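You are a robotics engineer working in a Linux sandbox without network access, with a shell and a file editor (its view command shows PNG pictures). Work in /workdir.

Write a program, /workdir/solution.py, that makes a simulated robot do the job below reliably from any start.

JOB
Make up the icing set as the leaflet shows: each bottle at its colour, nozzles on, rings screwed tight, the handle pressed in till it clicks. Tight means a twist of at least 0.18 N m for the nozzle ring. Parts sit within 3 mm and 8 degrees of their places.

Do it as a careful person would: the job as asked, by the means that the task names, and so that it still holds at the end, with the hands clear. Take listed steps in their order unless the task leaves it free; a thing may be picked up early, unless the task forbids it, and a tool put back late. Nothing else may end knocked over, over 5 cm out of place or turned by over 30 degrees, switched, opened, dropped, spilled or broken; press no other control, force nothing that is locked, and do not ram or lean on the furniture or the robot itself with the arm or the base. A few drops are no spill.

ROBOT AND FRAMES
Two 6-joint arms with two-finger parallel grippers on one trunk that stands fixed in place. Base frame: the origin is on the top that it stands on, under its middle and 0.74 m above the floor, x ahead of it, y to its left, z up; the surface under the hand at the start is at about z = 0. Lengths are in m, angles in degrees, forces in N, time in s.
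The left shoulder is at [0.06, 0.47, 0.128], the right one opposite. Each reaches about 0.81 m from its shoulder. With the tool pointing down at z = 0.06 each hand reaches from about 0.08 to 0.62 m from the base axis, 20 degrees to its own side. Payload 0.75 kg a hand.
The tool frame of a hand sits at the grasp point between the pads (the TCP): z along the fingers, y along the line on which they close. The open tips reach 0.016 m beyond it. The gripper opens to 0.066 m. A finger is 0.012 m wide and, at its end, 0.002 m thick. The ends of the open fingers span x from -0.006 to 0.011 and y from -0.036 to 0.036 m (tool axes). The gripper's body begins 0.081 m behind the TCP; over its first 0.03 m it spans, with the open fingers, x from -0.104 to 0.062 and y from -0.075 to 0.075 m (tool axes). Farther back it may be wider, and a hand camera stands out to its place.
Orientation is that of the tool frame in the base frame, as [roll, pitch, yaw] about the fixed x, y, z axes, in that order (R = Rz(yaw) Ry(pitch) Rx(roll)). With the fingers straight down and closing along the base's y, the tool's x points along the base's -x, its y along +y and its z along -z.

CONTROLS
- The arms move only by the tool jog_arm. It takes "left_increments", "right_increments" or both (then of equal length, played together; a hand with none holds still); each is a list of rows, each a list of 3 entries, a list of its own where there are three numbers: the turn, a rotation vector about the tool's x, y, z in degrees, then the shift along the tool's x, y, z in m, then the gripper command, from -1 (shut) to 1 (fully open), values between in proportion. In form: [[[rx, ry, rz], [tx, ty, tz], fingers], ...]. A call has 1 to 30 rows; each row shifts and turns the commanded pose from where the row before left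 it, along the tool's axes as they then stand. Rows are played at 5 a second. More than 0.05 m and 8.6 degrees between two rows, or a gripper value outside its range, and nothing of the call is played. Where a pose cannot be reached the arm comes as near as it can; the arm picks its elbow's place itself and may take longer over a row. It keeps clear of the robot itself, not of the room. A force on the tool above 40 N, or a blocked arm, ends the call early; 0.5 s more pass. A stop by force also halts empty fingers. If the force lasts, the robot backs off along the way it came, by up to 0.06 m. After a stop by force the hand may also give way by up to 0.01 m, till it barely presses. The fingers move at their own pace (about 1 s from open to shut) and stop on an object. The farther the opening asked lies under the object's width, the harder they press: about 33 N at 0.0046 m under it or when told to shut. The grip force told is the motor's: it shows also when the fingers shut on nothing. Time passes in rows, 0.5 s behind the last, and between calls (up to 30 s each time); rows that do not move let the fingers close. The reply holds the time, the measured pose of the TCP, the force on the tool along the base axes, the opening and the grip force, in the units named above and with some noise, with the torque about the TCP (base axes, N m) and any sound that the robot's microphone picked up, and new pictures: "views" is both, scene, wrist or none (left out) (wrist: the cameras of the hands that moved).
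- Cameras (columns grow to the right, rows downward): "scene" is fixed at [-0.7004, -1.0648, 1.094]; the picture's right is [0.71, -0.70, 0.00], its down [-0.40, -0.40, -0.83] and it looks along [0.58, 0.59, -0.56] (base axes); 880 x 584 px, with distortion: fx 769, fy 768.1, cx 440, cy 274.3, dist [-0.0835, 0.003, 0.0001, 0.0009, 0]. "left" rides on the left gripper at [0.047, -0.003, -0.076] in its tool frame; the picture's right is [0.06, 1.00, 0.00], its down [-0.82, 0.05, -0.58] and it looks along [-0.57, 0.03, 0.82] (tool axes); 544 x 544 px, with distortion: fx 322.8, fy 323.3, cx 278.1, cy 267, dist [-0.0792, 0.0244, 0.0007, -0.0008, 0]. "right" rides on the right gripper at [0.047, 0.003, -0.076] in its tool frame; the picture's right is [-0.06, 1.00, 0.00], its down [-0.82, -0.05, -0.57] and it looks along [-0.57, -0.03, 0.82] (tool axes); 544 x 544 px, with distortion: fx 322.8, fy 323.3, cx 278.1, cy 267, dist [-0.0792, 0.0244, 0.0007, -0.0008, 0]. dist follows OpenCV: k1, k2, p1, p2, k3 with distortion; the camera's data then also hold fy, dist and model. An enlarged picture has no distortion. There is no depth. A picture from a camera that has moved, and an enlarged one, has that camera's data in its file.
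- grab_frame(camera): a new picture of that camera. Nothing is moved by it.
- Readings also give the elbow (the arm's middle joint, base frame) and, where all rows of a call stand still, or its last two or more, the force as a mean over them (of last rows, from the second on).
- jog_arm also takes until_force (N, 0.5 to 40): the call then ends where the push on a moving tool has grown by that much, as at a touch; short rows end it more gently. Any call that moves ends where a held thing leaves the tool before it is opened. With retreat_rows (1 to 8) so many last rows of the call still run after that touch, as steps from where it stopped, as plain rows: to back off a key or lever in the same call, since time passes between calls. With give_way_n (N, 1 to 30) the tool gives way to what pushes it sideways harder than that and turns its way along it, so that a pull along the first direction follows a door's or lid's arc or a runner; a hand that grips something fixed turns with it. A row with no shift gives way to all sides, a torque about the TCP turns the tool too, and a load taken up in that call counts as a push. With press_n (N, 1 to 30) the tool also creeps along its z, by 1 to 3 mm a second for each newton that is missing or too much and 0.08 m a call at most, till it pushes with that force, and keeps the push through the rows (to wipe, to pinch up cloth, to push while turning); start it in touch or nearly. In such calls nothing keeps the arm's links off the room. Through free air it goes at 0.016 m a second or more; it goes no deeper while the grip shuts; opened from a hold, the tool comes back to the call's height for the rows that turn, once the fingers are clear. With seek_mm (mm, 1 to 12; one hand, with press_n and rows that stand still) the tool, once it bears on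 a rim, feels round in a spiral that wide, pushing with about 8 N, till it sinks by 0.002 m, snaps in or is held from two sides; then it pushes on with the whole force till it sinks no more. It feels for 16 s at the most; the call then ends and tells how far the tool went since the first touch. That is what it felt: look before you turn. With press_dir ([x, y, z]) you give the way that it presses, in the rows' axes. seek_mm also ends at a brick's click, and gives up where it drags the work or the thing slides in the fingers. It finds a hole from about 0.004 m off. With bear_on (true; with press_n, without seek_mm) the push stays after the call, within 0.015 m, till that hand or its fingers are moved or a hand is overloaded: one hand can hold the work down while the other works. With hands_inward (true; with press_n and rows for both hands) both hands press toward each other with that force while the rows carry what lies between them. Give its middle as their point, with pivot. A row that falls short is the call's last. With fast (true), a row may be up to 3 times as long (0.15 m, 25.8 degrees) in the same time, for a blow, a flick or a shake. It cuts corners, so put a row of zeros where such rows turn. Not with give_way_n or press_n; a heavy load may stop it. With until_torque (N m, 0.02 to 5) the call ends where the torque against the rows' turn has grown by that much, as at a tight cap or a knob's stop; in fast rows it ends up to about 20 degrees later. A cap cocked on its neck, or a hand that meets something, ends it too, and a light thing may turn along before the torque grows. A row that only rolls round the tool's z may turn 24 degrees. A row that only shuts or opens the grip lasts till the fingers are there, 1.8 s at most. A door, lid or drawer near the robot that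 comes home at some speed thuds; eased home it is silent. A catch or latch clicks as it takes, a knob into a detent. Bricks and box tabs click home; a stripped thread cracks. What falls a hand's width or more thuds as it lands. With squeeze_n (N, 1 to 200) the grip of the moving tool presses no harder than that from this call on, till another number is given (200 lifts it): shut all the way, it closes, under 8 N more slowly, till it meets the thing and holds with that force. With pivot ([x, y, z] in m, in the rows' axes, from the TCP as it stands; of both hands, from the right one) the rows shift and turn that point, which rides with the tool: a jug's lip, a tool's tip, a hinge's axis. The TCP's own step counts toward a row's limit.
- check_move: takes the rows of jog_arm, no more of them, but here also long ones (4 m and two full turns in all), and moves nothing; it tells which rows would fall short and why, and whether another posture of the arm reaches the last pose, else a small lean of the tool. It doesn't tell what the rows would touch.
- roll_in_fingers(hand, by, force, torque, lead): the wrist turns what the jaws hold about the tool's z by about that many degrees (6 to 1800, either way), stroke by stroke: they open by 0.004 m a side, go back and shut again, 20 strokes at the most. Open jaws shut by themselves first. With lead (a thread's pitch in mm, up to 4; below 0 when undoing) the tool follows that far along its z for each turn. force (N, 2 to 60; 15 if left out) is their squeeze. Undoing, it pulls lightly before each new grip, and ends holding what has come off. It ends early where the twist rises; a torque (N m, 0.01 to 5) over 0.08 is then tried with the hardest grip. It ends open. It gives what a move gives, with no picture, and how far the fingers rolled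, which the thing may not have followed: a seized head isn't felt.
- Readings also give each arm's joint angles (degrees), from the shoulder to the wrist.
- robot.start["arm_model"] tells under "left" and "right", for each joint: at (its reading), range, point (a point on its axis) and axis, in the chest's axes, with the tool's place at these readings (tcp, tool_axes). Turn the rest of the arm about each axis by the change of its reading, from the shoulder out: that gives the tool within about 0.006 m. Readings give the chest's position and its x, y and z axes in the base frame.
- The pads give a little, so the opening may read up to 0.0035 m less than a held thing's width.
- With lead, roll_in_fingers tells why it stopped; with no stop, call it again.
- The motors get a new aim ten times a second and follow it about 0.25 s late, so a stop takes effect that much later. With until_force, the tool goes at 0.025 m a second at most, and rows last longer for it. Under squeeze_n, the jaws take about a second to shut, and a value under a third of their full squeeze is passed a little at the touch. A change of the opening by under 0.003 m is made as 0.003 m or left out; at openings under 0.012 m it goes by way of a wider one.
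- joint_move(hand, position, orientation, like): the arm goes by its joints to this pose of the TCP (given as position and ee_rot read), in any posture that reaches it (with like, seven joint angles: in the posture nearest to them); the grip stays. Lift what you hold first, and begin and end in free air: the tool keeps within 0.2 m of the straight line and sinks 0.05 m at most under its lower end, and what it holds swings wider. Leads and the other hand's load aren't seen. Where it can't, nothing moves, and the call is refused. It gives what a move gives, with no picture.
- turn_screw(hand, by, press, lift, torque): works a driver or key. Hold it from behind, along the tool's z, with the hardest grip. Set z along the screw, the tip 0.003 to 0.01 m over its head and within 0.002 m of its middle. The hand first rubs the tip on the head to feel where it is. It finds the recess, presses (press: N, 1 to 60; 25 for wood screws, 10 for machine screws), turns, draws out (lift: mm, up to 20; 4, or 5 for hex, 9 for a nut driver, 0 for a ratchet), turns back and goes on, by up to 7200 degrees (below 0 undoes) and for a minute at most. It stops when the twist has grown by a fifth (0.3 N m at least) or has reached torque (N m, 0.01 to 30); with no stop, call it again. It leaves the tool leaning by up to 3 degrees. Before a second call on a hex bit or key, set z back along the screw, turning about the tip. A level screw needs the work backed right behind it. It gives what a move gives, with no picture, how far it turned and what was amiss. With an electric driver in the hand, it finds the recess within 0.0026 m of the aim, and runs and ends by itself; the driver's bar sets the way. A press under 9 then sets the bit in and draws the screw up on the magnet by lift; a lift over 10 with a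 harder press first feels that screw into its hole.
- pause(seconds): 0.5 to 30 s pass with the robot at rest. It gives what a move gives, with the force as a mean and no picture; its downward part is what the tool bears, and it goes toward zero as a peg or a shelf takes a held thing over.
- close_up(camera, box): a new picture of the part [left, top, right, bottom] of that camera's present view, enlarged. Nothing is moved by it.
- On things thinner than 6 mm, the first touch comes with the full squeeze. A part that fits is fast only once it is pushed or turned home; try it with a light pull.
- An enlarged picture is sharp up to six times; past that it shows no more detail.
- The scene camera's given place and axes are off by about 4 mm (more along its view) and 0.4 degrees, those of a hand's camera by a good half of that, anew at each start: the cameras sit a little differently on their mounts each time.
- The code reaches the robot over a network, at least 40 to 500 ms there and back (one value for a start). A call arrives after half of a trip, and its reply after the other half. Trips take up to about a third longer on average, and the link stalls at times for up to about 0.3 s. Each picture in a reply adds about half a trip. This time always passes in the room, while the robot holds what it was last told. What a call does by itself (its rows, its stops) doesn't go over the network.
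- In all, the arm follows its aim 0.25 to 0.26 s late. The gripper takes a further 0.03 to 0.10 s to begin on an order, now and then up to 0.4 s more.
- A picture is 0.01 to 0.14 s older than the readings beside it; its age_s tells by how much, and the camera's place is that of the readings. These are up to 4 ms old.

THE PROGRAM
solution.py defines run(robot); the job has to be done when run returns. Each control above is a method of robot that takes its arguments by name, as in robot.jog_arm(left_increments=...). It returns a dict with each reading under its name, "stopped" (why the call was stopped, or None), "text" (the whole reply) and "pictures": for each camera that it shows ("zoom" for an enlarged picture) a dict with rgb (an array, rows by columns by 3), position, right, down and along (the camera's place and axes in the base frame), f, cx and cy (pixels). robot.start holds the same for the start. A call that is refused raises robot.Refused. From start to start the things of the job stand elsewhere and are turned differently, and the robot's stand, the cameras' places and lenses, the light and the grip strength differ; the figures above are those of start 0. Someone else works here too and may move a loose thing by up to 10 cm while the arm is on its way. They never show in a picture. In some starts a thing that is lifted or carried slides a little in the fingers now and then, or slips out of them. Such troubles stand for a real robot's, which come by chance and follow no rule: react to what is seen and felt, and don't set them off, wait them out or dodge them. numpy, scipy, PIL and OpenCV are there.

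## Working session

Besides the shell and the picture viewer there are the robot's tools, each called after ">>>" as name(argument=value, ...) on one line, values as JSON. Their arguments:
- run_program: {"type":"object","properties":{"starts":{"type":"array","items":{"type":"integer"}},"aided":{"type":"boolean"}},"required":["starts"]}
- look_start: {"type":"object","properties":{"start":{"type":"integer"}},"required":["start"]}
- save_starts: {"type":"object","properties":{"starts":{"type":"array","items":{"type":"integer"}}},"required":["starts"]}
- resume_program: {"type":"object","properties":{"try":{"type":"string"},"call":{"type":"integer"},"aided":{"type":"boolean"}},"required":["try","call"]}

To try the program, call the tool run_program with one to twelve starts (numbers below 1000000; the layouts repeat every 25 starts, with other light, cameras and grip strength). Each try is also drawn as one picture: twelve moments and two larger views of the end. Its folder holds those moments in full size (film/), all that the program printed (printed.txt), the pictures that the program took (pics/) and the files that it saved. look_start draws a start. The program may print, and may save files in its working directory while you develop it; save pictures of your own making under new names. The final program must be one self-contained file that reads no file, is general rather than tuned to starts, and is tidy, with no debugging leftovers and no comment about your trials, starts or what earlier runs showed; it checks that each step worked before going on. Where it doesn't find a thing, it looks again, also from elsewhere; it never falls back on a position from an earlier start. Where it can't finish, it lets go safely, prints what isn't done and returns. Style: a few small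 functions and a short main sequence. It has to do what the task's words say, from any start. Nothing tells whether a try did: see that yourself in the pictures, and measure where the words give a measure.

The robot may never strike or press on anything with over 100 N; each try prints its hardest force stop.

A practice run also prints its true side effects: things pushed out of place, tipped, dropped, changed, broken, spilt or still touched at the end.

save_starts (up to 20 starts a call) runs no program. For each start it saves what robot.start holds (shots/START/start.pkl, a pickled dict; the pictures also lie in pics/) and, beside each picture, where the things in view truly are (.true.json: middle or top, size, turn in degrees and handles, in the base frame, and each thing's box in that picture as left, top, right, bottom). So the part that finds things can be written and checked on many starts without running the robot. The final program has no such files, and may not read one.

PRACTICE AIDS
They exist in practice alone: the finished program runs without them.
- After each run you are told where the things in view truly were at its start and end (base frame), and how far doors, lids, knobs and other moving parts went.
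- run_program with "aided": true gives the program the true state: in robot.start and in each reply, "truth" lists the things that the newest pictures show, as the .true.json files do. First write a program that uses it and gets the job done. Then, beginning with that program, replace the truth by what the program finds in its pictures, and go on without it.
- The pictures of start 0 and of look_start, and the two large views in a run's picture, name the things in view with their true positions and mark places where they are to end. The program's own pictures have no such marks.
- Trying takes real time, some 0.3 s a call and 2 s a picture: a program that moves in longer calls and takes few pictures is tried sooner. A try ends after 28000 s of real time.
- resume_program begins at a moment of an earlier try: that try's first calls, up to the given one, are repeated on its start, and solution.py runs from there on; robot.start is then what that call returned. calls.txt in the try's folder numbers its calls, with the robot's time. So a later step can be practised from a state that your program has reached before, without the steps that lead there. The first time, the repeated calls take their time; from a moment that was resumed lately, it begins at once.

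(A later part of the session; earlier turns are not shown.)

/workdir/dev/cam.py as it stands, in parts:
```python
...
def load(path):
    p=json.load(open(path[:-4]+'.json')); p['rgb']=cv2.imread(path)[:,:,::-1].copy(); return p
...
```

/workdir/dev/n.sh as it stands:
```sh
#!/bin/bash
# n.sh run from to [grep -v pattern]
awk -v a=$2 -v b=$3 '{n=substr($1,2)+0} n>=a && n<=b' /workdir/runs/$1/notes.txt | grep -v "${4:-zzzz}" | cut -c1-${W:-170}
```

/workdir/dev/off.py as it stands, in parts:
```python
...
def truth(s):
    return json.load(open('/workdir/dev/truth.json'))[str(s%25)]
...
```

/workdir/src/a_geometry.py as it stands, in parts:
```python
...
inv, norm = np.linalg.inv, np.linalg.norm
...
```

>>> run_program(starts=[1,2,3,5,6,7,8,9,10,11,17,23], aided=true)

```text
start 1: the program ran to its end; ended at 1272 s after 851 calls; force stops 0; side effects: none; picture: runs/024_start1/film.png
truly, at the start (base frame, m): icing caddy middle [0.344, -0.106, 0.031], turned -96.0 degrees; pink icing bottle middle [0.41, -0.424, 0.049], turned 55.0 degrees; star nozzle middle [0.185, -0.04, 0.016], turned 55.0 degrees; yellow icing bottle middle [0.411, 0.108, 0.049], turned -26.0 degrees; star nozzle middle [0.277, 0.145, 0.016], turned 122.0 degrees; blue icing bottle middle [0.433, -0.321, 0.049], turned 40.0 degrees; star nozzle middle [0.342, 0.051, 0.016], turned -125.0 degrees; green icing bottle middle [0.571, 0.151, 0.049], turned -146.0 degrees; star nozzle middle [0.419, 0.041, 0.016], turned 54.0 degrees; nozzle ring middle [0.099, -0.21, 0.009], turned 176.0 degrees; nozzle ring middle [0.177, -0.258, 0.009], turned -95.0 degrees; nozzle ring middle [0.295, -0.274, 0.009], turned 7.0 degrees; nozzle ring middle [0.174, -0.329, 0.009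], turned -9.0 degrees; caddy handle middle [0.401, 0.278, 0.012], turned 65.0 degrees; handle block middle [0.28, 0.24, 0.014], turned -90.0 degrees; icing set leaflet middle [0.619, -0.138, 0.133], turned -80.0 degrees
truly, at the end (base frame, m): icing caddy middle [0.344, -0.106, 0.031], turned -96.0 degrees; pink icing bottle middle [0.401, -0.06, 0.061], turned 172.0 degrees; star nozzle middle [0.39, -0.164, 0.118], turned 32.0 degrees; yellow icing bottle middle [0.391, -0.163, 0.061], turned -8.0 degrees; star nozzle middle [0.401, -0.059, 0.118], turned 98.0 degrees; blue icing bottle middle [0.297, -0.049, 0.061], turned 82.0 degrees; star nozzle middle [0.287, -0.153, 0.118], turned 117.0 degrees; green icing bottle middle [0.287, -0.153, 0.061], turned 172.0 degrees; star nozzle middle [0.298, -0.05, 0.118], turned 31.0 degrees; nozzle ring middle [0.287, -0.153, 0.099], turned 148.0 degrees; nozzle ring middle [0.297, -0.049, 0.099], turned -110.0 degrees; nozzle ring middle [0.401, -0.06, 0.099], turned 1.0 degrees; nozzle ring middle [0.391, -0.163, 0.099], turned -24.0 degrees; caddy handle middle [0.344, -0.106, 0.108], turned 93.0 degrees; handle block middle [0.28, 0.24, 0.014], turned -90.0 degrees
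real 2177 cpu 81

start 2: the program ran to its end; ended at 1532 s after 865 calls; force stops 0; side effects: none; picture: runs/024_start2/film.png
truly, at the start (base frame, m): icing caddy middle [0.33, -0.04, 0.031], turned -90.0 degrees; pink icing bottle middle [0.407, -0.433, 0.049], turned -137.0 degrees; star nozzle middle [0.173, 0.085, 0.016], turned 119.0 degrees; yellow icing bottle middle [0.398, 0.147, 0.049], turned 167.0 degrees; star nozzle middle [0.063, 0.076, 0.016], turned -141.0 degrees; blue icing bottle middle [0.416, -0.205, 0.049], turned 176.0 degrees; star nozzle middle [0.288, 0.11, 0.016], turned 55.0 degrees; green icing bottle middle [0.395, 0.282, 0.049], turned -89.0 degrees; star nozzle middle [0.336, 0.211, 0.016], turned -116.0 degrees; nozzle ring middle [0.128, -0.06, 0.009], turned -81.0 degrees; nozzle ring middle [0.158, -0.132, 0.009], turned -47.0 degrees; nozzle ring middle [0.316, -0.209, 0.009], turned -127.0 degrees; nozzle ring middle [0.226, -0.276, 0.009], turned 119.0 degrees; caddy handle middle [0.232, 0.229, 0.074], turned -91.0 degrees; handle block middle [0.232, 0.229, 0.014], turned -91.0 degrees; icing set leaflet middle [0.582, -0.127, 0.133], turned -91.0 degrees
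truly, at the end (base frame, m): icing caddy middle [0.33, -0.04, 0.031], turned -90.0 degrees; pink icing bottle middle [0.382, 0.012, 0.061], turned -92.0 degrees; star nozzle middle [0.382, -0.091, 0.118], turned 111.0 degrees; yellow icing bottle middle [0.382, -0.092, 0.061], turned 87.0 degrees; star nozzle middle [0.278, -0.092, 0.118], turned 8.0 degrees; blue icing bottle middle [0.278, 0.012, 0.061], turned -93.0 degrees; star nozzle middle [0.382, 0.012, 0.118], turned 67.0 degrees; green icing bottle middle [0.278, -0.092, 0.061], turned 178.0 degrees; star nozzle middle [0.279, 0.012, 0.118], turned -128.0 degrees; nozzle ring middle [0.382, 0.012, 0.099], turned -88.0 degrees; nozzle ring middle [0.382, -0.092, 0.099], turned -86.0 degrees; nozzle ring middle [0.278, -0.092, 0.099], turned -109.0 degrees; nozzle ring middle [0.278, 0.012, 0.099], turned 125.0 degrees; caddy handle middle [0.33, -0.04, 0.108], turned -92.0 degrees; handle block middle [0.232, 0.229, 0.014], turned -91.0 degrees
real 2426 cpu 82

start 3: the program ran to its end; ended at 1109 s after 646 calls; force stops 0; side effects: none; picture: runs/024_start3/film.png
truly, at the start (base frame, m): icing caddy middle [0.208, 0.045, 0.031], turned 79.0 degrees; pink icing bottle middle [0.345, -0.269, 0.049], turned 61.0 degrees; star nozzle middle [0.063, 0.154, 0.016], turned 66.0 degrees; yellow icing bottle middle [0.273, 0.213, 0.049], turned 59.0 degrees; star nozzle middle [0.051, 0.285, 0.016], turned -9.0 degrees; blue icing bottle middle [0.363, -0.146, 0.049], turned -53.0 degrees; star nozzle middle [0.139, 0.21, 0.016], turned -49.0 degrees; green icing bottle middle [0.31, 0.344, 0.049], turned -74.0 degrees; star nozzle middle [0.108, 0.257, 0.016], turned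 25.0 degrees; nozzle ring middle [0.171, -0.174, 0.009], turned -6.0 degrees; nozzle ring middle [0.045, -0.211, 0.009], turned -95.0 degrees; nozzle ring middle [0.168, -0.114, 0.009], turned 33.0 degrees; nozzle ring middle [0.126, -0.305, 0.009], turned -4.0 degrees; caddy handle middle [0.224, 0.404, 0.074], turned -86.0 degrees; icing set leaflet middle [0.531, 0.112, 0.133], turned -87.0 degrees; handle block middle [0.224, 0.404, 0.014], turned -86.0 degrees
truly, at the end (base frame, m): icing caddy middle [0.208, 0.045, 0.031], turned 79.0 degrees; pink icing bottle middle [0.147, 0.003, 0.061], turned 79.0 degrees; star nozzle middle [0.23, 0.074, 0.048], turned -1.0 degrees; yellow icing bottle middle [0.166, 0.106, 0.061], turned -10.0 degrees; star nozzle middle [0.249, -0.016, 0.119], turned 69.0 degrees; blue icing bottle middle [0.25, -0.015, 0.061], turned -11.0 degrees; star nozzle middle [0.27, 0.086, 0.119], turned 50.0 degrees; green icing bottle middle [0.269, 0.086, 0.061], turned 170.0 degrees; star nozzle middle [0.148, 0.003, 0.119], turned 26.0 degrees; nozzle ring middle [0.171, -0.174, 0.009], turned -6.0 degrees; nozzle ring middle [0.045, -0.211, 0.009], turned -95.0 degrees; nozzle ring middle [0.168, -0.114, 0.009], turned 33.0 degrees; nozzle ring middle [0.126, -0.305, 0.009], turned -4.0 degrees; caddy handle middle [0.224, 0.404, 0.074], turned -86.0 degrees; handle block middle [0.224, 0.404, 0.014], turned -86.0 degrees
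302 the nozzle is not where it should be
354 the nozzle is not where it should be
431 a nozzle is not to be seen
478 a nozzle is not to be seen
520 there is no way to take the nozzle
562 a nozzle is not to be seen
604 there is no way to take the nozzle
646 a nozzle is not to be seen
Not done: put the nozzle in its place; put the ring in its place; put the ring in its place; put the ring in its place; put the ring in its place; put the handle in its place
real 1160 cpu 129

start 5: the program did not end by itself; ended at 111 s after 61 calls; force stops 0; side effects: none; picture: runs/024_start5/film.png
truly, at the start (base frame, m): icing caddy middle [0.366, -0.011, 0.031], turned -5.0 degrees; pink icing bottle middle [0.491, -0.323, 0.049], turned -20.0 degrees; star nozzle middle [0.185, 0.139, 0.016], turned 122.0 degrees; yellow icing bottle middle [0.461, 0.146, 0.049], turned -51.0 degrees; star nozzle middle [0.192, 0.239, 0.016], turned 171.0 degrees; blue icing bottle middle [0.448, -0.195, 0.049], turned -169.0 degrees; star nozzle middle [0.336, 0.153, 0.016], turned -175.0 degrees; green icing bottle middle [0.487, 0.248, 0.049], turned -77.0 degrees; star nozzle middle [0.316, 0.195, 0.016], turned 176.0 degrees; nozzle ring middle [0.236, -0.204, 0.009], turned -45.0 degrees; nozzle ring middle [0.17, -0.278, 0.009], turned -102.0 degrees; nozzle ring middle [0.197, -0.128, 0.009], turned -63.0 degrees; nozzle ring middle [0.231, -0.299, 0.009], turned -62.0 degrees; caddy handle middle [0.284, 0.303, 0.074], turned -86.0 degrees; handle block middle [0.284, 0.303, 0.014], turned -86.0 degrees; icing set leaflet middle [0.622, -0.008, 0.133], turned -90.0 degrees
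truly, at the end (base frame, m): icing caddy middle [0.366, -0.011, 0.031], turned -5.0 degrees; pink icing bottle middle [0.491, -0.323, 0.049], turned -20.0 degrees; star nozzle middle [0.185, 0.139, 0.016], turned 122.0 degrees; yellow icing bottle middle [0.461, 0.146, 0.049], turned -51.0 degrees; star nozzle middle [0.192, 0.239, 0.016], turned 171.0 degrees; blue icing bottle middle [0.448, -0.195, 0.049], turned -169.0 degrees; star nozzle middle [0.336, 0.153, 0.016], turned -175.0 degrees; green icing bottle middle [0.487, 0.248, 0.049], turned -77.0 degrees; star nozzle middle [0.316, 0.195, 0.016], turned 176.0 degrees; nozzle ring middle [0.236, -0.204, 0.009], turned -45.0 degrees; nozzle ring middle [0.17, -0.278, 0.009], turned -102.0 degrees; nozzle ring middle [0.197, -0.128, 0.009], turned -63.0 degrees; nozzle ring middle [0.231, -0.299, 0.009], turned -62.0 degrees; caddy handle middle [0.284, 0.303, 0.074], turned -86.0 degrees; handle block middle [0.284, 0.303, 0.014], turned -86.0 degrees

start 6: the program ran to its end; ended at 2349 s after 1405 calls; force stops 0; side effects: none; picture: runs/024_start6/film.png
truly, at the start (base frame, m): icing caddy middle [0.293, -0.003, 0.031], turned -5.0 degrees; pink icing bottle middle [0.315, -0.298, 0.049], turned 78.0 degrees; star nozzle middle [0.071, 0.078, 0.016], turned -117.0 degrees; yellow icing bottle middle [0.357, 0.176, 0.049], turned -100.0 degrees; star nozzle middle [-0.011, 0.129, 0.016], turned 105.0 degrees; blue icing bottle middle [0.372, -0.21, 0.049], turned 169.0 degrees; star nozzle middle [0.173, 0.194, 0.016], turned -144.0 degrees; green icing bottle middle [0.392, 0.317, 0.049], turned 156.0 degrees; star nozzle middle [0.272, 0.243, 0.016], turned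 170.0 degrees; nozzle ring middle [0.069, -0.107, 0.009], turned 86.0 degrees; nozzle ring middle [0.253, -0.369, 0.009], turned -47.0 degrees; nozzle ring middle [0.18, -0.155, 0.009], turned -59.0 degrees; nozzle ring middle [0.101, -0.204, 0.009], turned -135.0 degrees; caddy handle middle [0.223, 0.281, 0.012], turned -103.0 degrees; handle block middle [0.23, 0.34, 0.014], turned -90.0 degrees; icing set leaflet middle [0.577, -0.106, 0.133], turned -98.0 degrees
truly, at the end (base frame, m): icing caddy middle [0.293, -0.004, 0.031], turned -6.0 degrees; pink icing bottle middle [0.246, 0.053, 0.061], turned 172.0 degrees; star nozzle middle [0.236, -0.05, 0.118], turned -96.0 degrees; yellow icing bottle middle [0.349, 0.042, 0.061], turned 172.0 degrees; star nozzle middle [0.246, 0.052, 0.118], turned 148.0 degrees; blue icing bottle middle [0.236, -0.051, 0.061], turned 172.0 degrees; star nozzle middle [0.34, -0.061, 0.118], turned -131.0 degrees; green icing bottle middle [0.339, -0.061, 0.061], turned 82.0 degrees; star nozzle middle [0.35, 0.042, 0.118], turned -156.0 degrees; nozzle ring middle [0.349, 0.042, 0.099], turned 118.0 degrees; nozzle ring middle [0.246, 0.053, 0.099], turned -16.0 degrees; nozzle ring middle [0.236, -0.051, 0.099], turned -81.0 degrees; nozzle ring middle [0.339, -0.061, 0.099], turned -179.0 degrees; caddy handle middle [0.293, -0.004, 0.108], turned 0.0 degrees; handle block middle [0.23, 0.34, 0.014], turned -90.0 degrees
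109 stopped in row 5 (right hand): the held thing left the tool; the commanded pose is now the measured one
370 the left arm finds no way
475 the left arm fell short
1024 a ring does not come tight
1289 the handle is not where it should be
real 3675 cpu 136

start 7: the program ran to its end; ended at 1310 s after 858 calls; force stops 0; side effects: none; picture: runs/024_start7/film.png
truly, at the start (base frame, m): icing caddy middle [0.351, -0.013, 0.031], turned -86.0 degrees; pink icing bottle middle [0.452, -0.332, 0.049], turned 132.0 degrees; star nozzle middle [0.159, 0.009, 0.016], turned 133.0 degrees; yellow icing bottle middle [0.415, 0.184, 0.049], turned 128.0 degrees; star nozzle middle [0.143, 0.109, 0.016], turned -49.0 degrees; blue icing bottle middle [0.449, -0.213, 0.049], turned 118.0 degrees; star nozzle middle [0.177, 0.059, 0.016], turned -58.0 degrees; green icing bottle middle [0.461, 0.255, 0.049], turned 0.0 degrees; star nozzle middle [0.174, 0.2, 0.016], turned 38.0 degrees; nozzle ring middle [0.189, -0.133, 0.009], turned -45.0 degrees; nozzle ring middle [0.239, -0.269, 0.009], turned 71.0 degrees; nozzle ring middle [0.363, -0.235, 0.009], turned -102.0 degrees; nozzle ring middle [0.358, -0.347, 0.009], turned 104.0 degrees; caddy handle middle [0.383, 0.386, 0.012], turned 63.0 degrees; handle block middle [0.28, 0.29, 0.014], turned -90.0 degrees; icing set leaflet middle [0.629, -0.13, 0.133], turned -95.0 degrees
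truly, at the end (base frame, m): icing caddy middle [0.351, -0.012, 0.031], turned -86.0 degrees; pink icing bottle middle [0.4, 0.043, 0.061], turned -179.0 degrees; star nozzle middle [0.406, -0.061, 0.118], turned -180.0 degrees; yellow icing bottle middle [0.406, -0.061, 0.061], turned 1.0 degrees; star nozzle middle [0.4, 0.043, 0.118], turned -41.0 degrees; blue icing bottle middle [0.296, 0.036, 0.061], turned -179.0 degrees; star nozzle middle [0.302, -0.068, 0.118], turned -72.0 degrees; green icing bottle middle [0.302, -0.068, 0.061], turned -89.0 degrees; star nozzle middle [0.296, 0.036, 0.118], turned 31.0 degrees; nozzle ring middle [0.4, 0.043, 0.099], turned -35.0 degrees; nozzle ring middle [0.302, -0.068, 0.099], turned 79.0 degrees; nozzle ring middle [0.296, 0.036, 0.099], turned -88.0 degrees; nozzle ring middle [0.406, -0.061, 0.099], turned 114.0 degrees; caddy handle middle [0.351, -0.012, 0.108], turned 111.0 degrees; handle block middle [0.28, 0.29, 0.014], turned -90.0 degrees
real 2236 cpu 83

start 8: the program ran to its end; ended at 2234 s after 1268 calls; force stops 0; side effects: none; picture: runs/024_start8/film.png
truly, at the start (base frame, m): icing caddy middle [0.295, -0.008, 0.031], turned 165.0 degrees; pink icing bottle middle [0.419, -0.295, 0.049], turned -114.0 degrees; star nozzle middle [0.05, 0.076, 0.016], turned 51.0 degrees; yellow icing bottle middle [0.404, 0.188, 0.049], turned -113.0 degrees; star nozzle middle [0.13, 0.177, 0.016], turned 29.0 degrees; blue icing bottle middle [0.408, -0.179, 0.049], turned -170.0 degrees; star nozzle middle [0.184, 0.18, 0.016], turned 83.0 degrees; green icing bottle middle [0.322, 0.211, 0.049], turned -30.0 degrees; star nozzle middle [0.163, 0.227, 0.016], turned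 -80.0 degrees; nozzle ring middle [0.083, -0.103, 0.009], turned -66.0 degrees; nozzle ring middle [0.112, -0.198, 0.009], turned -175.0 degrees; nozzle ring middle [0.253, -0.194, 0.009], turned -85.0 degrees; nozzle ring middle [0.329, -0.211, 0.009], turned -141.0 degrees; caddy handle middle [0.356, 0.362, 0.012], turned 175.0 degrees; icing set leaflet middle [0.588, -0.053, 0.133], turned -95.0 degrees; handle block middle [0.23, 0.34, 0.014], turned -90.0 degrees
truly, at the end (base frame, m): icing caddy middle [0.295, -0.006, 0.031], turned 164.0 degrees; pink icing bottle middle [0.33, -0.07, 0.061], turned 72.0 degrees; star nozzle middle [0.259, 0.057, 0.118], turned 61.0 degrees; yellow icing bottle middle [0.23, -0.042, 0.061], turned 161.0 degrees; star nozzle middle [0.23, -0.041, 0.118], turned 72.0 degrees; blue icing bottle middle [0.359, 0.03, 0.061], turned -107.0 degrees; star nozzle middle [0.36, 0.029, 0.118], turned 91.0 degrees; green icing bottle middle [0.259, 0.058, 0.061], turned -109.0 degrees; star nozzle middle [0.33, -0.071, 0.118], turned -82.0 degrees; nozzle ring middle [0.359, 0.03, 0.099], turned -45.0 degrees; nozzle ring middle [0.33, -0.07, 0.099], turned 158.0 degrees; nozzle ring middle [0.23, -0.042, 0.099], turned -76.0 degrees; nozzle ring middle [0.259, 0.058, 0.099], turned -139.0 degrees; caddy handle middle [0.295, -0.006, 0.108], turned 161.0 degrees; handle block middle [0.23, 0.34, 0.014], turned -90.0 degrees
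149 stopped in row 5 (right hand): the held thing left the tool; the commanded pose is now the measured one
352 the nozzle does not go into its seat
916 a ring does not come tight
real 3550 cpu 122

start 9: the program ran to its end; ended at 1650 s after 863 calls; force stops 0; side effects: none; picture: runs/024_start9/film.png
truly, at the start (base frame, m): icing caddy middle [0.259, -0.09, 0.031], turned 117.0 degrees; pink icing bottle middle [0.505, -0.303, 0.049], turned -26.0 degrees; star nozzle middle [0.252, 0.093, 0.016], turned -15.0 degrees; yellow icing bottle middle [0.453, 0.013, 0.049], turned -112.0 degrees; star nozzle middle [0.178, 0.122, 0.016], turned 93.0 degrees; blue icing bottle middle [0.429, -0.292, 0.049], turned -100.0 degrees; star nozzle middle [0.36, 0.09, 0.016], turned -111.0 degrees; green icing bottle middle [0.408, 0.167, 0.049], turned -10.0 degrees; star nozzle middle [0.248, 0.175, 0.016], turned 92.0 degrees; nozzle ring middle [0.186, -0.292, 0.009], turned -15.0 degrees; nozzle ring middle [0.157, -0.356, 0.009], turned 58.0 degrees; nozzle ring middle [0.301, -0.279, 0.009], turned -119.0 degrees; nozzle ring middle [0.272, -0.411, 0.009], turned 58.0 degrees; caddy handle middle [0.297, 0.353, 0.012], turned 65.0 degrees; handle block middle [0.28, 0.24, 0.014], turned -90.0 degrees; icing set leaflet middle [0.612, -0.015, 0.133], turned -94.0 degrees
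truly, at the end (base frame, m): icing caddy middle [0.259, -0.09, 0.031], turned 117.0 degrees; pink icing bottle middle [0.236, -0.16, 0.061], turned 24.0 degrees; star nozzle middle [0.329, -0.112, 0.118], turned -139.0 degrees; yellow icing bottle middle [0.189, -0.067, 0.061], turned -156.0 degrees; star nozzle middle [0.237, -0.16, 0.118], turned -67.0 degrees; blue icing bottle middle [0.329, -0.113, 0.061], turned -66.0 degrees; star nozzle middle [0.282, -0.02, 0.118], turned -92.0 degrees; green icing bottle middle [0.282, -0.02, 0.061], turned -66.0 degrees; star nozzle middle [0.189, -0.066, 0.118], turned 86.0 degrees; nozzle ring middle [0.329, -0.113, 0.099], turned -29.0 degrees; nozzle ring middle [0.236, -0.16, 0.099], turned 60.0 degrees; nozzle ring middle [0.189, -0.067, 0.099], turned -102.0 degrees; nozzle ring middle [0.282, -0.02, 0.099], turned 91.0 degrees; caddy handle middle [0.259, -0.09, 0.108], turned 108.0 degrees; handle block middle [0.28, 0.24, 0.014], turned -90.0 degrees
real 2473 cpu 78

start 10: the program ran to its end; ended at 2012 s after 1069 calls; force stops 0; side effects: none; picture: runs/024_start10/film.png
truly, at the start (base frame, m): icing caddy middle [0.282, 0.015, 0.031], turned -91.0 degrees; pink icing bottle middle [0.352, -0.284, 0.049], turned -125.0 degrees; star nozzle middle [0.091, 0.003, 0.016], turned -53.0 degrees; yellow icing bottle middle [0.339, 0.196, 0.049], turned -117.0 degrees; star nozzle middle [0.041, 0.165, 0.016], turned -102.0 degrees; blue icing bottle middle [0.34, -0.186, 0.049], turned -162.0 degrees; star nozzle middle [0.222, 0.165, 0.016], turned -80.0 degrees; green icing bottle middle [0.4, 0.281, 0.049], turned -63.0 degrees; star nozzle middle [0.25, 0.225, 0.016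], turned -97.0 degrees; nozzle ring middle [0.125, -0.12, 0.009], turned -103.0 degrees; nozzle ring middle [0.137, -0.261, 0.009], turned 33.0 degrees; nozzle ring middle [0.258, -0.121, 0.009], turned -8.0 degrees; nozzle ring middle [0.206, -0.214, 0.009], turned 83.0 degrees; caddy handle middle [0.228, 0.331, 0.012], turned 79.0 degrees; icing set leaflet middle [0.499, 0.006, 0.133], turned -91.0 degrees; handle block middle [0.255, 0.36, 0.014], turned -115.0 degrees
truly, at the end (base frame, m): icing caddy middle [0.282, 0.015, 0.031], turned -91.0 degrees; pink icing bottle middle [0.335, 0.066, 0.061], turned -93.0 degrees; star nozzle middle [0.231, 0.068, 0.118], turned -77.0 degrees; yellow icing bottle middle [0.334, -0.038, 0.061], turned 177.0 degrees; star nozzle middle [0.334, -0.038, 0.118], turned -75.0 degrees; blue icing bottle middle [0.231, 0.068, 0.061], turned -93.0 degrees; star nozzle middle [0.335, 0.066, 0.118], turned -88.0 degrees; green icing bottle middle [0.23, -0.036, 0.061], turned -93.0 degrees; star nozzle middle [0.23, -0.037, 0.118], turned -114.0 degrees; nozzle ring middle [0.335, 0.066, 0.099], turned -99.0 degrees; nozzle ring middle [0.23, -0.036, 0.099], turned 23.0 degrees; nozzle ring middle [0.231, 0.068, 0.099], turned -21.0 degrees; nozzle ring middle [0.334, -0.038, 0.099], turned 73.0 degrees; caddy handle middle [0.228, 0.331, 0.012], turned 79.0 degrees
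324 the fingers missed the nozzle
811 there is no way to take the handle
859 there is no way to take the handle
901 there is no way to take the handle
943 there is no way to take the handle
985 there is no way to take the handle
1027 there is no way to take the handle
1069 there is no way to take the handle
Not done: put the handle in its place
real 2795 cpu 155

start 11: the program did not end by itself; ended at 115 s after 60 calls; force stops 0; side effects: none; picture: runs/024_start11/film.png
truly, at the start (base frame, m): icing caddy middle [0.35, 0.056, 0.031], turned -86.0 degrees; pink icing bottle middle [0.417, -0.267, 0.049], turned -84.0 degrees; star nozzle middle [0.164, 0.157, 0.016], turned 69.0 degrees; yellow icing bottle middle [0.46, 0.257, 0.049], turned 178.0 degrees; star nozzle middle [0.183, 0.233, 0.016], turned -173.0 degrees; blue icing bottle middle [0.42, -0.135, 0.049], turned -40.0 degrees; star nozzle middle [0.445, 0.194, 0.016], turned 137.0 degrees; green icing bottle middle [0.387, 0.237, 0.049], turned 176.0 degrees; star nozzle middle [0.241, 0.277, 0.016], turned 43.0 degrees; nozzle ring middle [0.216, -0.161, 0.009], turned -49.0 degrees; nozzle ring middle [0.137, -0.131, 0.009], turned 41.0 degrees; nozzle ring middle [0.152, -0.06, 0.009], turned 30.0 degrees; nozzle ring middle [0.193, -0.244, 0.009], turned -16.0 degrees; caddy handle middle [0.282, 0.428, 0.074], turned -119.0 degrees; handle block middle [0.282, 0.428, 0.014], turned -119.0 degrees; icing set leaflet middle [0.629, -0.025, 0.133], turned -91.0 degrees
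truly, at the end (base frame, m): icing caddy middle [0.35, 0.056, 0.031], turned -86.0 degrees; pink icing bottle middle [0.417, -0.267, 0.049], turned -84.0 degrees; star nozzle middle [0.164, 0.157, 0.016], turned 69.0 degrees; yellow icing bottle middle [0.46, 0.257, 0.049], turned 178.0 degrees; star nozzle middle [0.183, 0.233, 0.016], turned -173.0 degrees; blue icing bottle middle [0.42, -0.135, 0.049], turned -40.0 degrees; star nozzle middle [0.445, 0.194, 0.016], turned 137.0 degrees; green icing bottle middle [0.387, 0.237, 0.049], turned 176.0 degrees; star nozzle middle [0.241, 0.277, 0.016], turned 43.0 degrees; nozzle ring middle [0.216, -0.161, 0.009], turned -49.0 degrees; nozzle ring middle [0.137, -0.131, 0.009], turned 41.0 degrees; nozzle ring middle [0.152, -0.06, 0.009], turned 30.0 degrees; nozzle ring middle [0.193, -0.244, 0.009], turned -16.0 degrees; caddy handle middle [0.282, 0.428, 0.074], turned -119.0 degrees; handle block middle [0.282, 0.428, 0.014], turned -119.0 degrees

start 17: the program did not end by itself; ended at 96 s after 53 calls; force stops 0; side effects: none; picture: runs/024_start17/film.png
truly, at the start (base frame, m): icing caddy middle [0.249, 0.144, 0.031], turned -90.0 degrees; pink icing bottle middle [0.343, -0.141, 0.049], turned 116.0 degrees; star nozzle middle [0.202, 0.284, 0.016], turned -103.0 degrees; yellow icing bottle middle [0.354, 0.308, 0.049], turned -12.0 degrees; star nozzle middle [0.078, 0.346, 0.016], turned 91.0 degrees; blue icing bottle middle [0.347, -0.002, 0.049], turned 50.0 degrees; star nozzle middle [0.38, 0.239, 0.016], turned 94.0 degrees; green icing bottle middle [0.429, 0.41, 0.049], turned 110.0 degrees; star nozzle middle [0.285, 0.359, 0.016], turned -94.0 degrees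; nozzle ring middle [0.148, -0.123, 0.009], turned -53.0 degrees; nozzle ring middle [0.164, -0.204, 0.009], turned -65.0 degrees; nozzle ring middle [0.257, -0.028, 0.009], turned -28.0 degrees; nozzle ring middle [0.264, -0.128, 0.009], turned -131.0 degrees; caddy handle middle [0.259, 0.531, 0.012], turned -169.0 degrees; icing set leaflet middle [0.535, 0.031, 0.133], turned -94.0 degrees; handle block middle [0.23, 0.44, 0.014], turned -90.0 degrees
truly, at the end (base frame, m): icing caddy middle [0.249, 0.144, 0.031], turned -90.0 degrees; pink icing bottle middle [0.343, -0.141, 0.049], turned 116.0 degrees; star nozzle middle [0.202, 0.284, 0.016], turned -103.0 degrees; yellow icing bottle middle [0.354, 0.308, 0.049], turned -12.0 degrees; star nozzle middle [0.078, 0.346, 0.016], turned 91.0 degrees; blue icing bottle middle [0.347, -0.002, 0.049], turned 50.0 degrees; star nozzle middle [0.38, 0.239, 0.016], turned 94.0 degrees; green icing bottle middle [0.429, 0.41, 0.049], turned 110.0 degrees; star nozzle middle [0.285, 0.359, 0.016], turned -94.0 degrees; nozzle ring middle [0.148, -0.123, 0.009], turned -53.0 degrees; nozzle ring middle [0.164, -0.204, 0.009], turned -65.0 degrees; nozzle ring middle [0.257, -0.028, 0.009], turned -28.0 degrees; nozzle ring middle [0.264, -0.128, 0.009], turned -131.0 degrees; caddy handle middle [0.259, 0.531, 0.012], turned -169.0 degrees; handle block middle [0.23, 0.44, 0.014], turned -90.0 degrees; icing set leaflet middle [0.535, 0.031, 0.133], turned -94.0 degrees

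start 23: the program ran to its end; ended at 1934 s after 1150 calls; force stops 0; side effects: none; picture: runs/024_start23/film.png
truly, at the start (base frame, m): icing caddy middle [0.201, -0.018, 0.031], turned -101.0 degrees; pink icing bottle middle [0.265, -0.379, 0.049], turned 115.0 degrees; star nozzle middle [0.056, 0.093, 0.016], turned -104.0 degrees; yellow icing bottle middle [0.299, 0.183, 0.049], turned 99.0 degrees; star nozzle middle [0.109, 0.213, 0.016], turned 24.0 degrees; blue icing bottle middle [0.359, -0.192, 0.049], turned 73.0 degrees; star nozzle middle [0.204, 0.147, 0.016], turned 165.0 degrees; green icing bottle middle [0.406, 0.199, 0.049], turned 3.0 degrees; star nozzle middle [0.264, 0.255, 0.016], turned -138.0 degrees; nozzle ring middle [0.0, -0.25, 0.009], turned -175.0 degrees; nozzle ring middle [0.061, -0.333, 0.009], turned 43.0 degrees; nozzle ring middle [0.287, -0.2, 0.009], turned -53.0 degrees; nozzle ring middle [0.143, -0.195, 0.009], turned -101.0 degrees; caddy handle middle [0.374, 0.348, 0.012], turned 55.0 degrees; icing set leaflet middle [0.544, -0.095, 0.133], turned -92.0 degrees; handle block middle [0.18, 0.29, 0.014], turned -90.0 degrees
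truly, at the end (base frame, m): icing caddy middle [0.202, -0.018, 0.031], turned -102.0 degrees; pink icing bottle middle [0.263, 0.022, 0.061], turned 166.0 degrees; star nozzle middle [0.242, -0.079, 0.118], turned -56.0 degrees; yellow icing bottle middle [0.242, -0.08, 0.061], turned 76.0 degrees; star nozzle middle [0.14, -0.059, 0.118], turned 76.0 degrees; blue icing bottle middle [0.162, 0.043, 0.061], turned 76.0 degrees; star nozzle middle [0.263, 0.022, 0.118], turned 149.0 degrees; green icing bottle middle [0.14, -0.059, 0.061], turned -104.0 degrees; star nozzle middle [0.161, 0.043, 0.118], turned -107.0 degrees; nozzle ring middle [0.162, 0.043, 0.099], turned 145.0 degrees; nozzle ring middle [0.14, -0.059, 0.099], turned 21.0 degrees; nozzle ring middle [0.263, 0.022, 0.099], turned -61.0 degrees; nozzle ring middle [0.242, -0.08, 0.099], turned -109.0 degrees; caddy handle middle [0.374, 0.348, 0.012], turned 55.0 degrees; handle block middle [0.18, 0.29, 0.014], turned -90.0 degrees
263 the nozzle is not where it should be
622 stopped in row 2 (left hand): the held thing left the tool; the commanded pose is now the measured one
934 there is no way to take the handle
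982 there is no way to take the handle
1024 there is no way to take the handle
1066 there is no way to take the handle
1108 there is no way to take the handle
1150 there is no way to take the handle
Not done: put the handle in its place
real 2799 cpu 135
```

```bash
cd /workdir
for s in 5 11 17; do tail -8 runs/024_start$s/printed.txt; ls runs/024_start$s; tail -3 runs/024_start$s/calls.txt | cut -c1-200; tail -3 runs/024_start$s/notes.txt | cut -c1-200; done
```

```text
calls.txt
film
film.png
pics
printed.txt
solution.py
59 102.7 s joint_move
60 109.4 s jog_arm
61 110.6 s jog_arm
calls.txt
film
film.png
pics
printed.txt
solution.py
58 107.1 s grab_frame
59 108.2 s joint_move
60 115.0 s jog_arm
calls.txt
film
film.png
pics
printed.txt
solution.py
51 90.8 s grab_frame
52 95.7 s jog_arm
53 95.8 s grab_frametail: cannot open 'runs/024_start5/notes.txt' for reading: No such file or directory
tail: cannot open 'runs/024_start11/notes.txt' for reading: No such file or directory
tail: cannot open 'runs/024_start17/notes.txt' for reading: No such file or directory
```

```bash
cd /workdir && W=150 dev/n.sh 024_start3 275 302; echo; W=150 dev/n.sh 024_start3 303 395 "find\|travel"
```

```text
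[275]    settle 0 [-0.7  1.8 -1.1] [-0.   0.1  0.2]
[276]    settle 0 [-0.7  1.6 -0.8] [ 0.1  0.1 -0.3]
[277]    settle 0 [ 0.  -0.7  0.4] [-0.3  0.1 -0.1]
[278]  width 17.6 5.3
[280]  in hand 0.615 [ 0.5  0.1 -0.7 -0.   0.9 -0. ] 16.7 true-est [2.7 0.3 0.4] tilt 0/1 yaw 64.0 z 0.065
[280]  carry 0.00669
[288]   travel 0.03 0.025 0.16 0
[290]  in hand 0.649 [ 0.3 -0.2 -2.7 -0.1 -2.   0. ] 16.7 true-est [ 4.4  1.  -3.4] tilt 1/2 yaw 159.0 z 0.157
[290]  caddy 0.936 109 [ 0.2 -0.3 -0.   0.  -0.  -0. ]
[291]    settle 0.008 [ 0.2  1.  -1.1] [ 0.2  0.1 -0. ]
[292]    settle 0 [0.3 0.4 1. ] [-0.2 -0.2  0. ]
[293]  in hand 0.563 [ 5.6  1.1 10.2  0.1 50.2 -0.1] 16.7 true-est [-1.3 -2.6 11.7] tilt 2/50 yaw 159.0 z 0.127
[294]    settle 0 [ 0.8 -1.5  1.7] [-0.1 -0.3 -0.3]
[295]    settle 0 [-0.3  0.9  0. ] [ 0.3 -0.1  0.4]
[296]  in hand 0.66 [-0.2  0.4  0.2  0.   0.9 -0.2] 16.7 true-est [-9.6 -5.6  3.9] tilt 48/1 yaw 147.0 z 0.136
[297]  lower 5.64 [-0.7  0.4 -1.1  0.2 -0.1 -0.1] [0.7, -0.5, 3.1]
[298]  lower -2 [-0.3  0.7 -0.5  0.4 -0.   0.2] [-0.6, -1.9, 4.8]
[299]  in hand 0.699 [ 0.4  0.3 -0.3 -0.1 -1.2 -0. ] 16.7 true-est [-9.4 -5.9  4.5] tilt 49/1 yaw 147.0 z 0.122
[302]  measure nozzle 0.344 [-2.8 -4.1  0.  -2.2  0.3  0. ] true-est [-33.1  -8.2 -71.2] tilt 105/2 yaw -1.0 z 0.048
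[302] TROUBLE the nozzle is not where it should be

[348] SURVEY caddy 0.906 [-0.1 -0.3  0.3  0.  -0.2 -0.1]
[348]   seat nozzle 0.387 [-0.3 -1.2  0.7 -0.3 -2.2 -0. ]
[348]   seat nozzle 0.708 [ 0.2 -0.3 -0.3  0.3  1.9  0.2]
[348]   seat nozzle 0.79 [ 0.4  0.5 -0.4  0.9  1.9 -0. ]
[348]   seat yellow bottle 0.697 [ 0.2 -0.6  0.1 -0.3 -0.5  0.1]
[348]   seat green bottle 0.776 [-0.   0.7  1.   0.7 -0.3  0.8]
[348]   seat pink bottle 0.823 [ 1.   0.3  0.5  0.7 -0.  -0.4]
[348]   seat blue bottle 0.899 [ 0.   0.1  0.9 -0.1 -0.6 -0.2]
[348] STOCK [('leaflet', [576.0, 114.0, 135.0], 1), ('ring', [165.0, -115.0, 10.0], 0), ('ring', [169.0, -175.0, 9.0], 0), ('ring', [124.0, -306.0, 10
[349] STATE  cpu 60 sim 531
[350] TAKE nozzle left 0 0.00622
[354]  measure nozzle 0.101 [-3.1 -4.9 -0.   0.  -0.   0. ] true-est [-70.3 -57.9  -0.4] tilt 0/0 yaw -56.0 z 0.016
[354] TROUBLE the nozzle is not where it should be
```

```bash
cd /workdir && free -m; cat /sys/fs/cgroup/memory.max /sys/fs/cgroup/memory.events /sys/fs/cgroup/memory.peak 2>&1; dmesg 2>&1 | tail -5; du -sh runs; df -h /workdir | tail -1; cat dev/show.py; python3 dev/show.py 024_start3 4 0.7 280 290 293 296
```

```text
               total        used        free      shared  buff/cache   available
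Mem:            3984         354        3586          13         272        3629
Swap:              0           0           0
cat: /sys/fs/cgroup/memory.max: No such file or directory
cat: /sys/fs/cgroup/memory.events: No such file or directory
cat: /sys/fs/cgroup/memory.peak: No such file or directory
bash: line 247: dmesg: command not found
1.6G	runs
/dev/vda        252G  3.0G   79G   4% /
# show.py run cols scale call...
exec(open('/workdir/dev/off.py').read())
log=loadlog(sys.argv[1]); ims=[]
for c in sys.argv[4:]:
    for p in log[int(c)][2]['pictures'].values():
        im=cv2.imread(p['file']); cv2.putText(im,c,(5,535),0,.7,(255,255,255),2); ims.append(im)
mont(ims,int(sys.argv[2]),'/tmp/m.png',float(sys.argv[3]))
```

View /tmp/m.png

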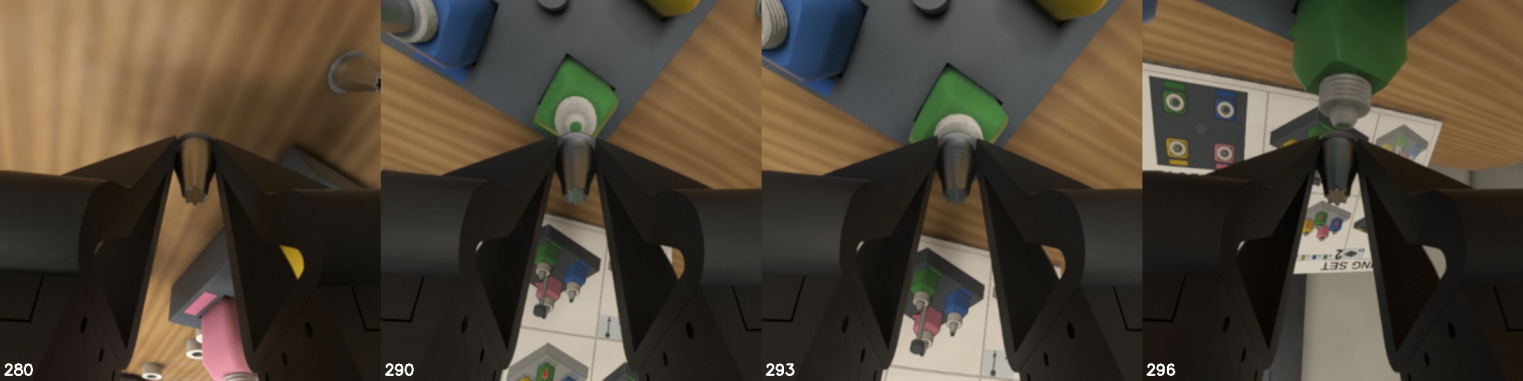

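```bash
cd /workdir && export W=135; echo S6; dev/n.sh 024_start6 100 112 "settle"; dev/n.sh 024_start6 113 160 "find\|travel\|seat" | cut -c1-100; echo; dev/n.sh 024_start6 355 372 "settle"; echo;  dev/n.sh 024_start6 455 478 settle; echo; dev/n.sh 024_start6 1265 1290 settle; echo S8;  dev/n.sh 024_start8 140 150 settle; echo; dev/n.sh 024_start8 315 353 settle
```

```text
S6
[100]   travel 0.03 0.025 0 0
[103]   travel 0.027 0.025 0 0
[105]  measure pink bottle 0.861 [-0.2 -0.4  1.3  0.1 -0.2 -0.4] true-est [-0.2 -1.1 -1.9] tilt 0/0 yaw 78.0 z 0.049
[108]  width 45.6 6.3
[109] SAID time_s: 205.0 | stopped in row 5 (right hand): the held thing left the tool; the commanded pose is now the measured one
[109] TROUBLE stopped in row 5 (right hand): the held thing left the tool; the commanded pose is now the measured one
[155] SURVEY caddy 0.964 [0.3 0.5 0.1 0.1 0.  0.1]
[155] STOCK [('leaflet', [623.0, -109.0, 134.0], 1), ('yellow bottle', [355.0, 178.0, 50.0], 0), ('b
[156] STATE  cpu 39 sim 300
[157] TAKE pink bottle right 0 0.00842

[370]   travel -1 0.0189 0.34 0.1
[370] TROUBLE the left arm finds no way

[455]  lower 5.53 [-1.2 -0.  -1.8  0.2  0.   0. ] [-9.4, 15.2, -2.9]
[456]  lower -2 [-2.   0.  -2.5  0.1  0.1 -0.1] [5.2, -8.7, 11.2]
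[457]  in hand 0.658 [ 0.7 -0.3 -3.8 -0.1 -3.3 -0. ] 17 true-est [ 2.9 -3.  -4.6] tilt 0/3 yaw -152.0 z 0.119
[460]  measure nozzle 0.84 [ 2.1 -0.5  0.1 -0.   0.3  0.1] true-est [ 1.4 -1.7 -0.4] tilt 0/0 yaw -152.0 z 0.119
[461] STATE  cpu 80 sim 683
[462] TAKE nozzle left 0 0.00657
[474]   travel -0.00913 0.0191 0.34 0.1
[475] TROUBLE the left arm fell short

[1266]  width 28.2 32.6
[1268]  in hand 0.853 [-0.8  0.6  1.3 -0.1 -1.2  0.3] 28.2 true-est [2.9 0.1 0.9] tilt 86/85 yaw -103.0 z 0.062
[1268]  carry 0.00892
[1276]   travel 0.03 0.025 0.26 0
[1278]  in hand 0.946 [ 2.4  0.8 -0.7  0.   0.8 -0. ] 28.2 true-est [ 1.2 -0.4 -0.7] tilt 2/1 yaw 0.0 z 0.158
[1278]  caddy 0 0 [ 0.  0.  0.  0. -0.  0.]
[1282]  in hand 0.973 [-1.5 -0.3 -0.7  0.   0.  -0. ] 28.2 true-est [ 1.8 -1.1 -0.2] tilt 1/0 yaw 0.0 z 0.135
[1283]  lower 16.5 [-0.5  0.3 -1.   0.1 -0.2 -0.1] [0.5, 0.0, 3.1]
[1284]  lower 7.23 [-0.6  0.2  0.8  0.2 -0.2 -0. ] [1.1, -1.1, 3.2]
[1285]  lower -2 [-0.4 -0.1 -2.   0.3 -0.2  0.1] [1.3, -2.0, 5.5]
[1286]  in hand 0.946 [-0.2  0.3  0.4 -0.  -0.1  0.1] 28.2 true-est [ 1.2 -1.2 -0.9] tilt 1/0 yaw 0.0 z 0.109
[1289]  measure handle 0 [ 0.  0.  0.  0. -0. -0.] true-est [ 0.3 -1.8 -0.8] tilt 0/0 yaw 0.0 z 0.109
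[1289] TROUBLE the handle is not where it should be
S8
[142]  width 45.4 11
[144]  in hand 0.797 [-0.1  0.3  1.9 -0.2  0.5 -0. ] 44.5 true-est [-2.1 -1.6 -0.1] tilt 0/1 yaw -114.0 z 0.095
[144]  carry 0.0098
[148]   travel 0.027 0.025 0.13 0
[149] SAID time_s: 261.3 | stopped in row 5 (right hand): the held thing left the tool; the commanded pose is now the measured one
[149] TROUBLE stopped in row 5 (right hand): the held thing left the tool; the commanded pose is now the measured one

[315]  measure nozzle 0.788 [ 0.7 -0.6  0.  -0.   0.1  0.1] true-est [-0.5 -0.4 -0. ] tilt 0/0 yaw 83.0 z 0.016
[319]  width 17 17.8
[321]  in hand 0.696 [-0.6  0.3 -2.5  0.2 -1.1 -0. ] 17 true-est [-0.2 -1.5 -0.8] tilt 0/1 yaw 83.0 z 0.065
[321]  carry 0.00642
[324]   travel 0.0266 0.025 0.1 0
[326]  in hand 0.591 [ 7.7 -0.4 -0.6  0.  40.1  0. ] 17 true-est [-2.5 -0.   3.1] tilt 1/40 yaw 112.0 z 0.156
[326]  caddy 0.962 134 [-0.3 -0.2  0.   0.  -0.   0.1]
[329]  in hand 0.602 [-0.4 -0.2  0.7 -0.   0.3  0. ] 17 true-est [-4.8  1.9  1.6] tilt 39/0 yaw 105.0 z 0.135
[330]  lower 5.44 [-0.9  1.6 -4.   0.3  0.1  0.2] [-1.3, -1.9, 5.5]
[331]  lower -2 [ -1.3   2.7 -10.5   0.9   0.6   0.4] [-0.7, -1.4, 10.6]
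[332]  in hand 0.716 [-1.2 -0.2 -1.9 -0.  -1.4  0.1] 16.8 true-est [-3.7  1.3  0.2] tilt 34/2 yaw 103.0 z 0.13
[334]  in hand 0.667 [ 0.4  0.2 -0.   0.1 -0.6 -0.1] 16.8 true-est [-3.2  0.2  0.7] tilt 33/2 yaw 103.0 z 0.155
[334]  caddy 0.921 64 [-0.4  0.4 -0.   0.   0.  -0.2]
[338]  in hand 0.686 [ 1.7  0.3 -2.3  0.1 -0.3 -0.1] 16.8 true-est [-0.8 -1.   0.5] tilt 31/0 yaw 104.0 z 0.133
[340]  in hand 0.659 [ 0.4 -0.  -0.3  0.1  1.  -0.1] 16.8 true-est [-0.6 -0.9  0.1] tilt 31/1 yaw 104.0 z 0.132
[341]  lower 5.5 [-1.8  1.  -5.2  0.5  0.3  0. ] [-0.2, -0.8, 8.4]
[342]  lower -2 [ -2.3   2.6 -11.8   1.    1.2   0.3] [-1.7, -1.5, 14.6]
[343]  in hand 0.754 [ 0.2 -0.1 -1.3  0.   1.  -0. ] 16.8 true-est [ 0.5 -1.4  0.2] tilt 31/1 yaw 102.0 z 0.13
[345]  in hand 0.635 [ 0.1  0.  -0.2  0.  -0.7 -0. ] 16.8 true-est [ 0.8 -2.  -0.3] tilt 30/0 yaw 103.0 z 0.15
[345]  caddy 0.789 72 [ 0.4 -0.  -0.   0.   0.  -0. ]
[348]  in hand 0.685 [ 0.9  0.3 -0.4  0.  -0.4 -0. ] 16.8 true-est [ 1.8 -3.   0.4] tilt 30/0 yaw 103.0 z 0.133
[349]  lower 5.28 [-0.4  0.8 -5.2  0.3  0.7  0.2] [-0.9, 11.4, 6.1]
[350]  lower -2 [ -0.9   1.7 -12.2   0.7   0.9   0.3] [-2.3, 2.8, 12.2]
[351]  in hand 0.667 [ 0.3 -0.2 -0.9 -0.   0.1 -0. ] 16.8 true-est [ 2.5 -3.2  0.3] tilt 31/1 yaw 102.0 z 0.13
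[352] TROUBLE the nozzle does not go into its seat
```

```bash
cd /workdir && cat > dev/moved.py <<'E'
# moved.py run: jumps of true places that are not explained by carrying
import pickle,sys,numpy as np
for run in sys.argv[1:]:
    L=pickle.load(open(f'/workdir/runs/{run}/log.pkl','rb')); known={}; out=[]
    import json
    for t in json.load(open('/workdir/dev/truth.json'))[str(int(run.split('start')[1])%25)]: known.setdefault(t['name'],[]).append(np.array(t['centre']))
    for i,(n,kw,r) in enumerate(L):
        if not isinstance(r,dict): continue
        if 'left the tool' in str(r.get('stopped')): s='left' if 'left_increments' in kw else 'right'; out.append(f"[{i}] DROP at {r[s+'_position']} {r.get('heard')}")
        if n!='grab_frame': 
            if 'left_width' in r: last=r
            continue
        for t in r.get('truth',[]):
            c=np.array(t['centre'])
            if any(np.linalg.norm(c-last[s+'_position'])<.1 and last[s+'_gripper_force']>3 for s in('left','right')): continue
            if all(np.linalg.norm(c-k)>.006 for k in known.get(t['name'],[])):
                known.setdefault(t['name'],[]).append(c)
                if not(t['tilt']<4 and any(abs(c[2]-z)<.0015 for z in(.061,.119,.106,.099,.109,.103))): out.append(f"[{i}] {t['name']} {t['centre']} tilt {t['tilt']}")
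    print(run,*out,sep='\n   ')
E
python3 dev/moved.py 024_start{1,2,3,6,7,8,9,10,23}; grep -h "in hand" runs/024_start*/notes.txt | awk '{gsub(/\[/," ");gsub(/\]/," "); if (sqrt($5*$5+$7*$7)>4.5) print}' | cut -c1-130
```

```text
024_start1
024_start2
024_start3
   [302] star nozzle [0.23, 0.074, 0.048] tilt 105
   [354] star nozzle [0.064, 0.146, 0.016] tilt 0
024_start6
   [109] DROP at [0.3155, -0.2976, 0.1164] None
   [117] pink icing bottle [0.308, -0.293, 0.049] tilt 0
   [932] DROP at [0.3534, -0.0714, 0.1175] None
   [957] DROP at [0.3566, -0.0691, 0.1167] None
   [981] DROP at [0.3564, -0.0688, 0.1163] None
   [1006] DROP at [0.3572, -0.0681, 0.1162] None
   [1083] DROP at [0.3567, -0.0678, 0.1177] None
   [1107] DROP at [0.356, -0.0664, 0.1186] None
   [1132] DROP at [0.3555, -0.0674, 0.1179] None
024_start7
024_start8
   [149] DROP at [0.386, -0.2065, 0.1329] None
   [157] pink icing bottle [0.469, -0.357, 0.023] tilt 90
   [372] star nozzle [0.355, 0.124, 0.016] tilt 0
   [827] DROP at [0.243, 0.0446, 0.1152] None
   [850] DROP at [0.2466, 0.0461, 0.1198] None
   [874] DROP at [0.2456, 0.0488, 0.1166] None
   [898] DROP at [0.2419, 0.054, 0.1199] None
   [971] DROP at [0.2416, 0.0538, 0.1199] None
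024_start9
024_start10
024_start23
   [263] star nozzle [0.265, 0.139, 0.016] tilt 0
   [622] DROP at [0.2445, 0.0165, 0.1194] None
   [678] DROP at [0.2457, 0.0136, 0.118] None
 273   in hand 0.65   1.   0.2 -4.4  0.2 -4.2  0.   16.9 true-est  -3.1 -2.  -6.3  tilt 0/4 yaw -112.0 z 0.132
 235   in hand 0.568   1.4 -0.1 -4.5 -0.1 -2.3 -0.   17.1 true-est   0.6  2.1 -7.8  tilt 1/2 yaw -54.0 z 0.128
 323   in hand 0.684   1.6  0.  -4.7 -0.1 -2.2 -0.   16.8 true-est   2.7 -0.8 -3.4  tilt 0/2 yaw 24.0 z 0.066
 293   in hand 0.563   5.6  1.1 10.2  0.1 50.2 -0.1  16.7 true-est  -1.3 -2.6 11.7  tilt 2/50 yaw 159.0 z 0.127
 326   in hand 0.591   7.7 -0.4 -0.6  0.  40.1  0.   17 true-est  -2.5 -0.   3.1  tilt 1/40 yaw 112.0 z 0.156
 225   in hand 0.683   1.2  0.2 -4.4 -0.  -2.1 -0.   16.7 true-est  -0.7 -1.3 -5.   tilt 0/2 yaw -61.0 z 0.132
```

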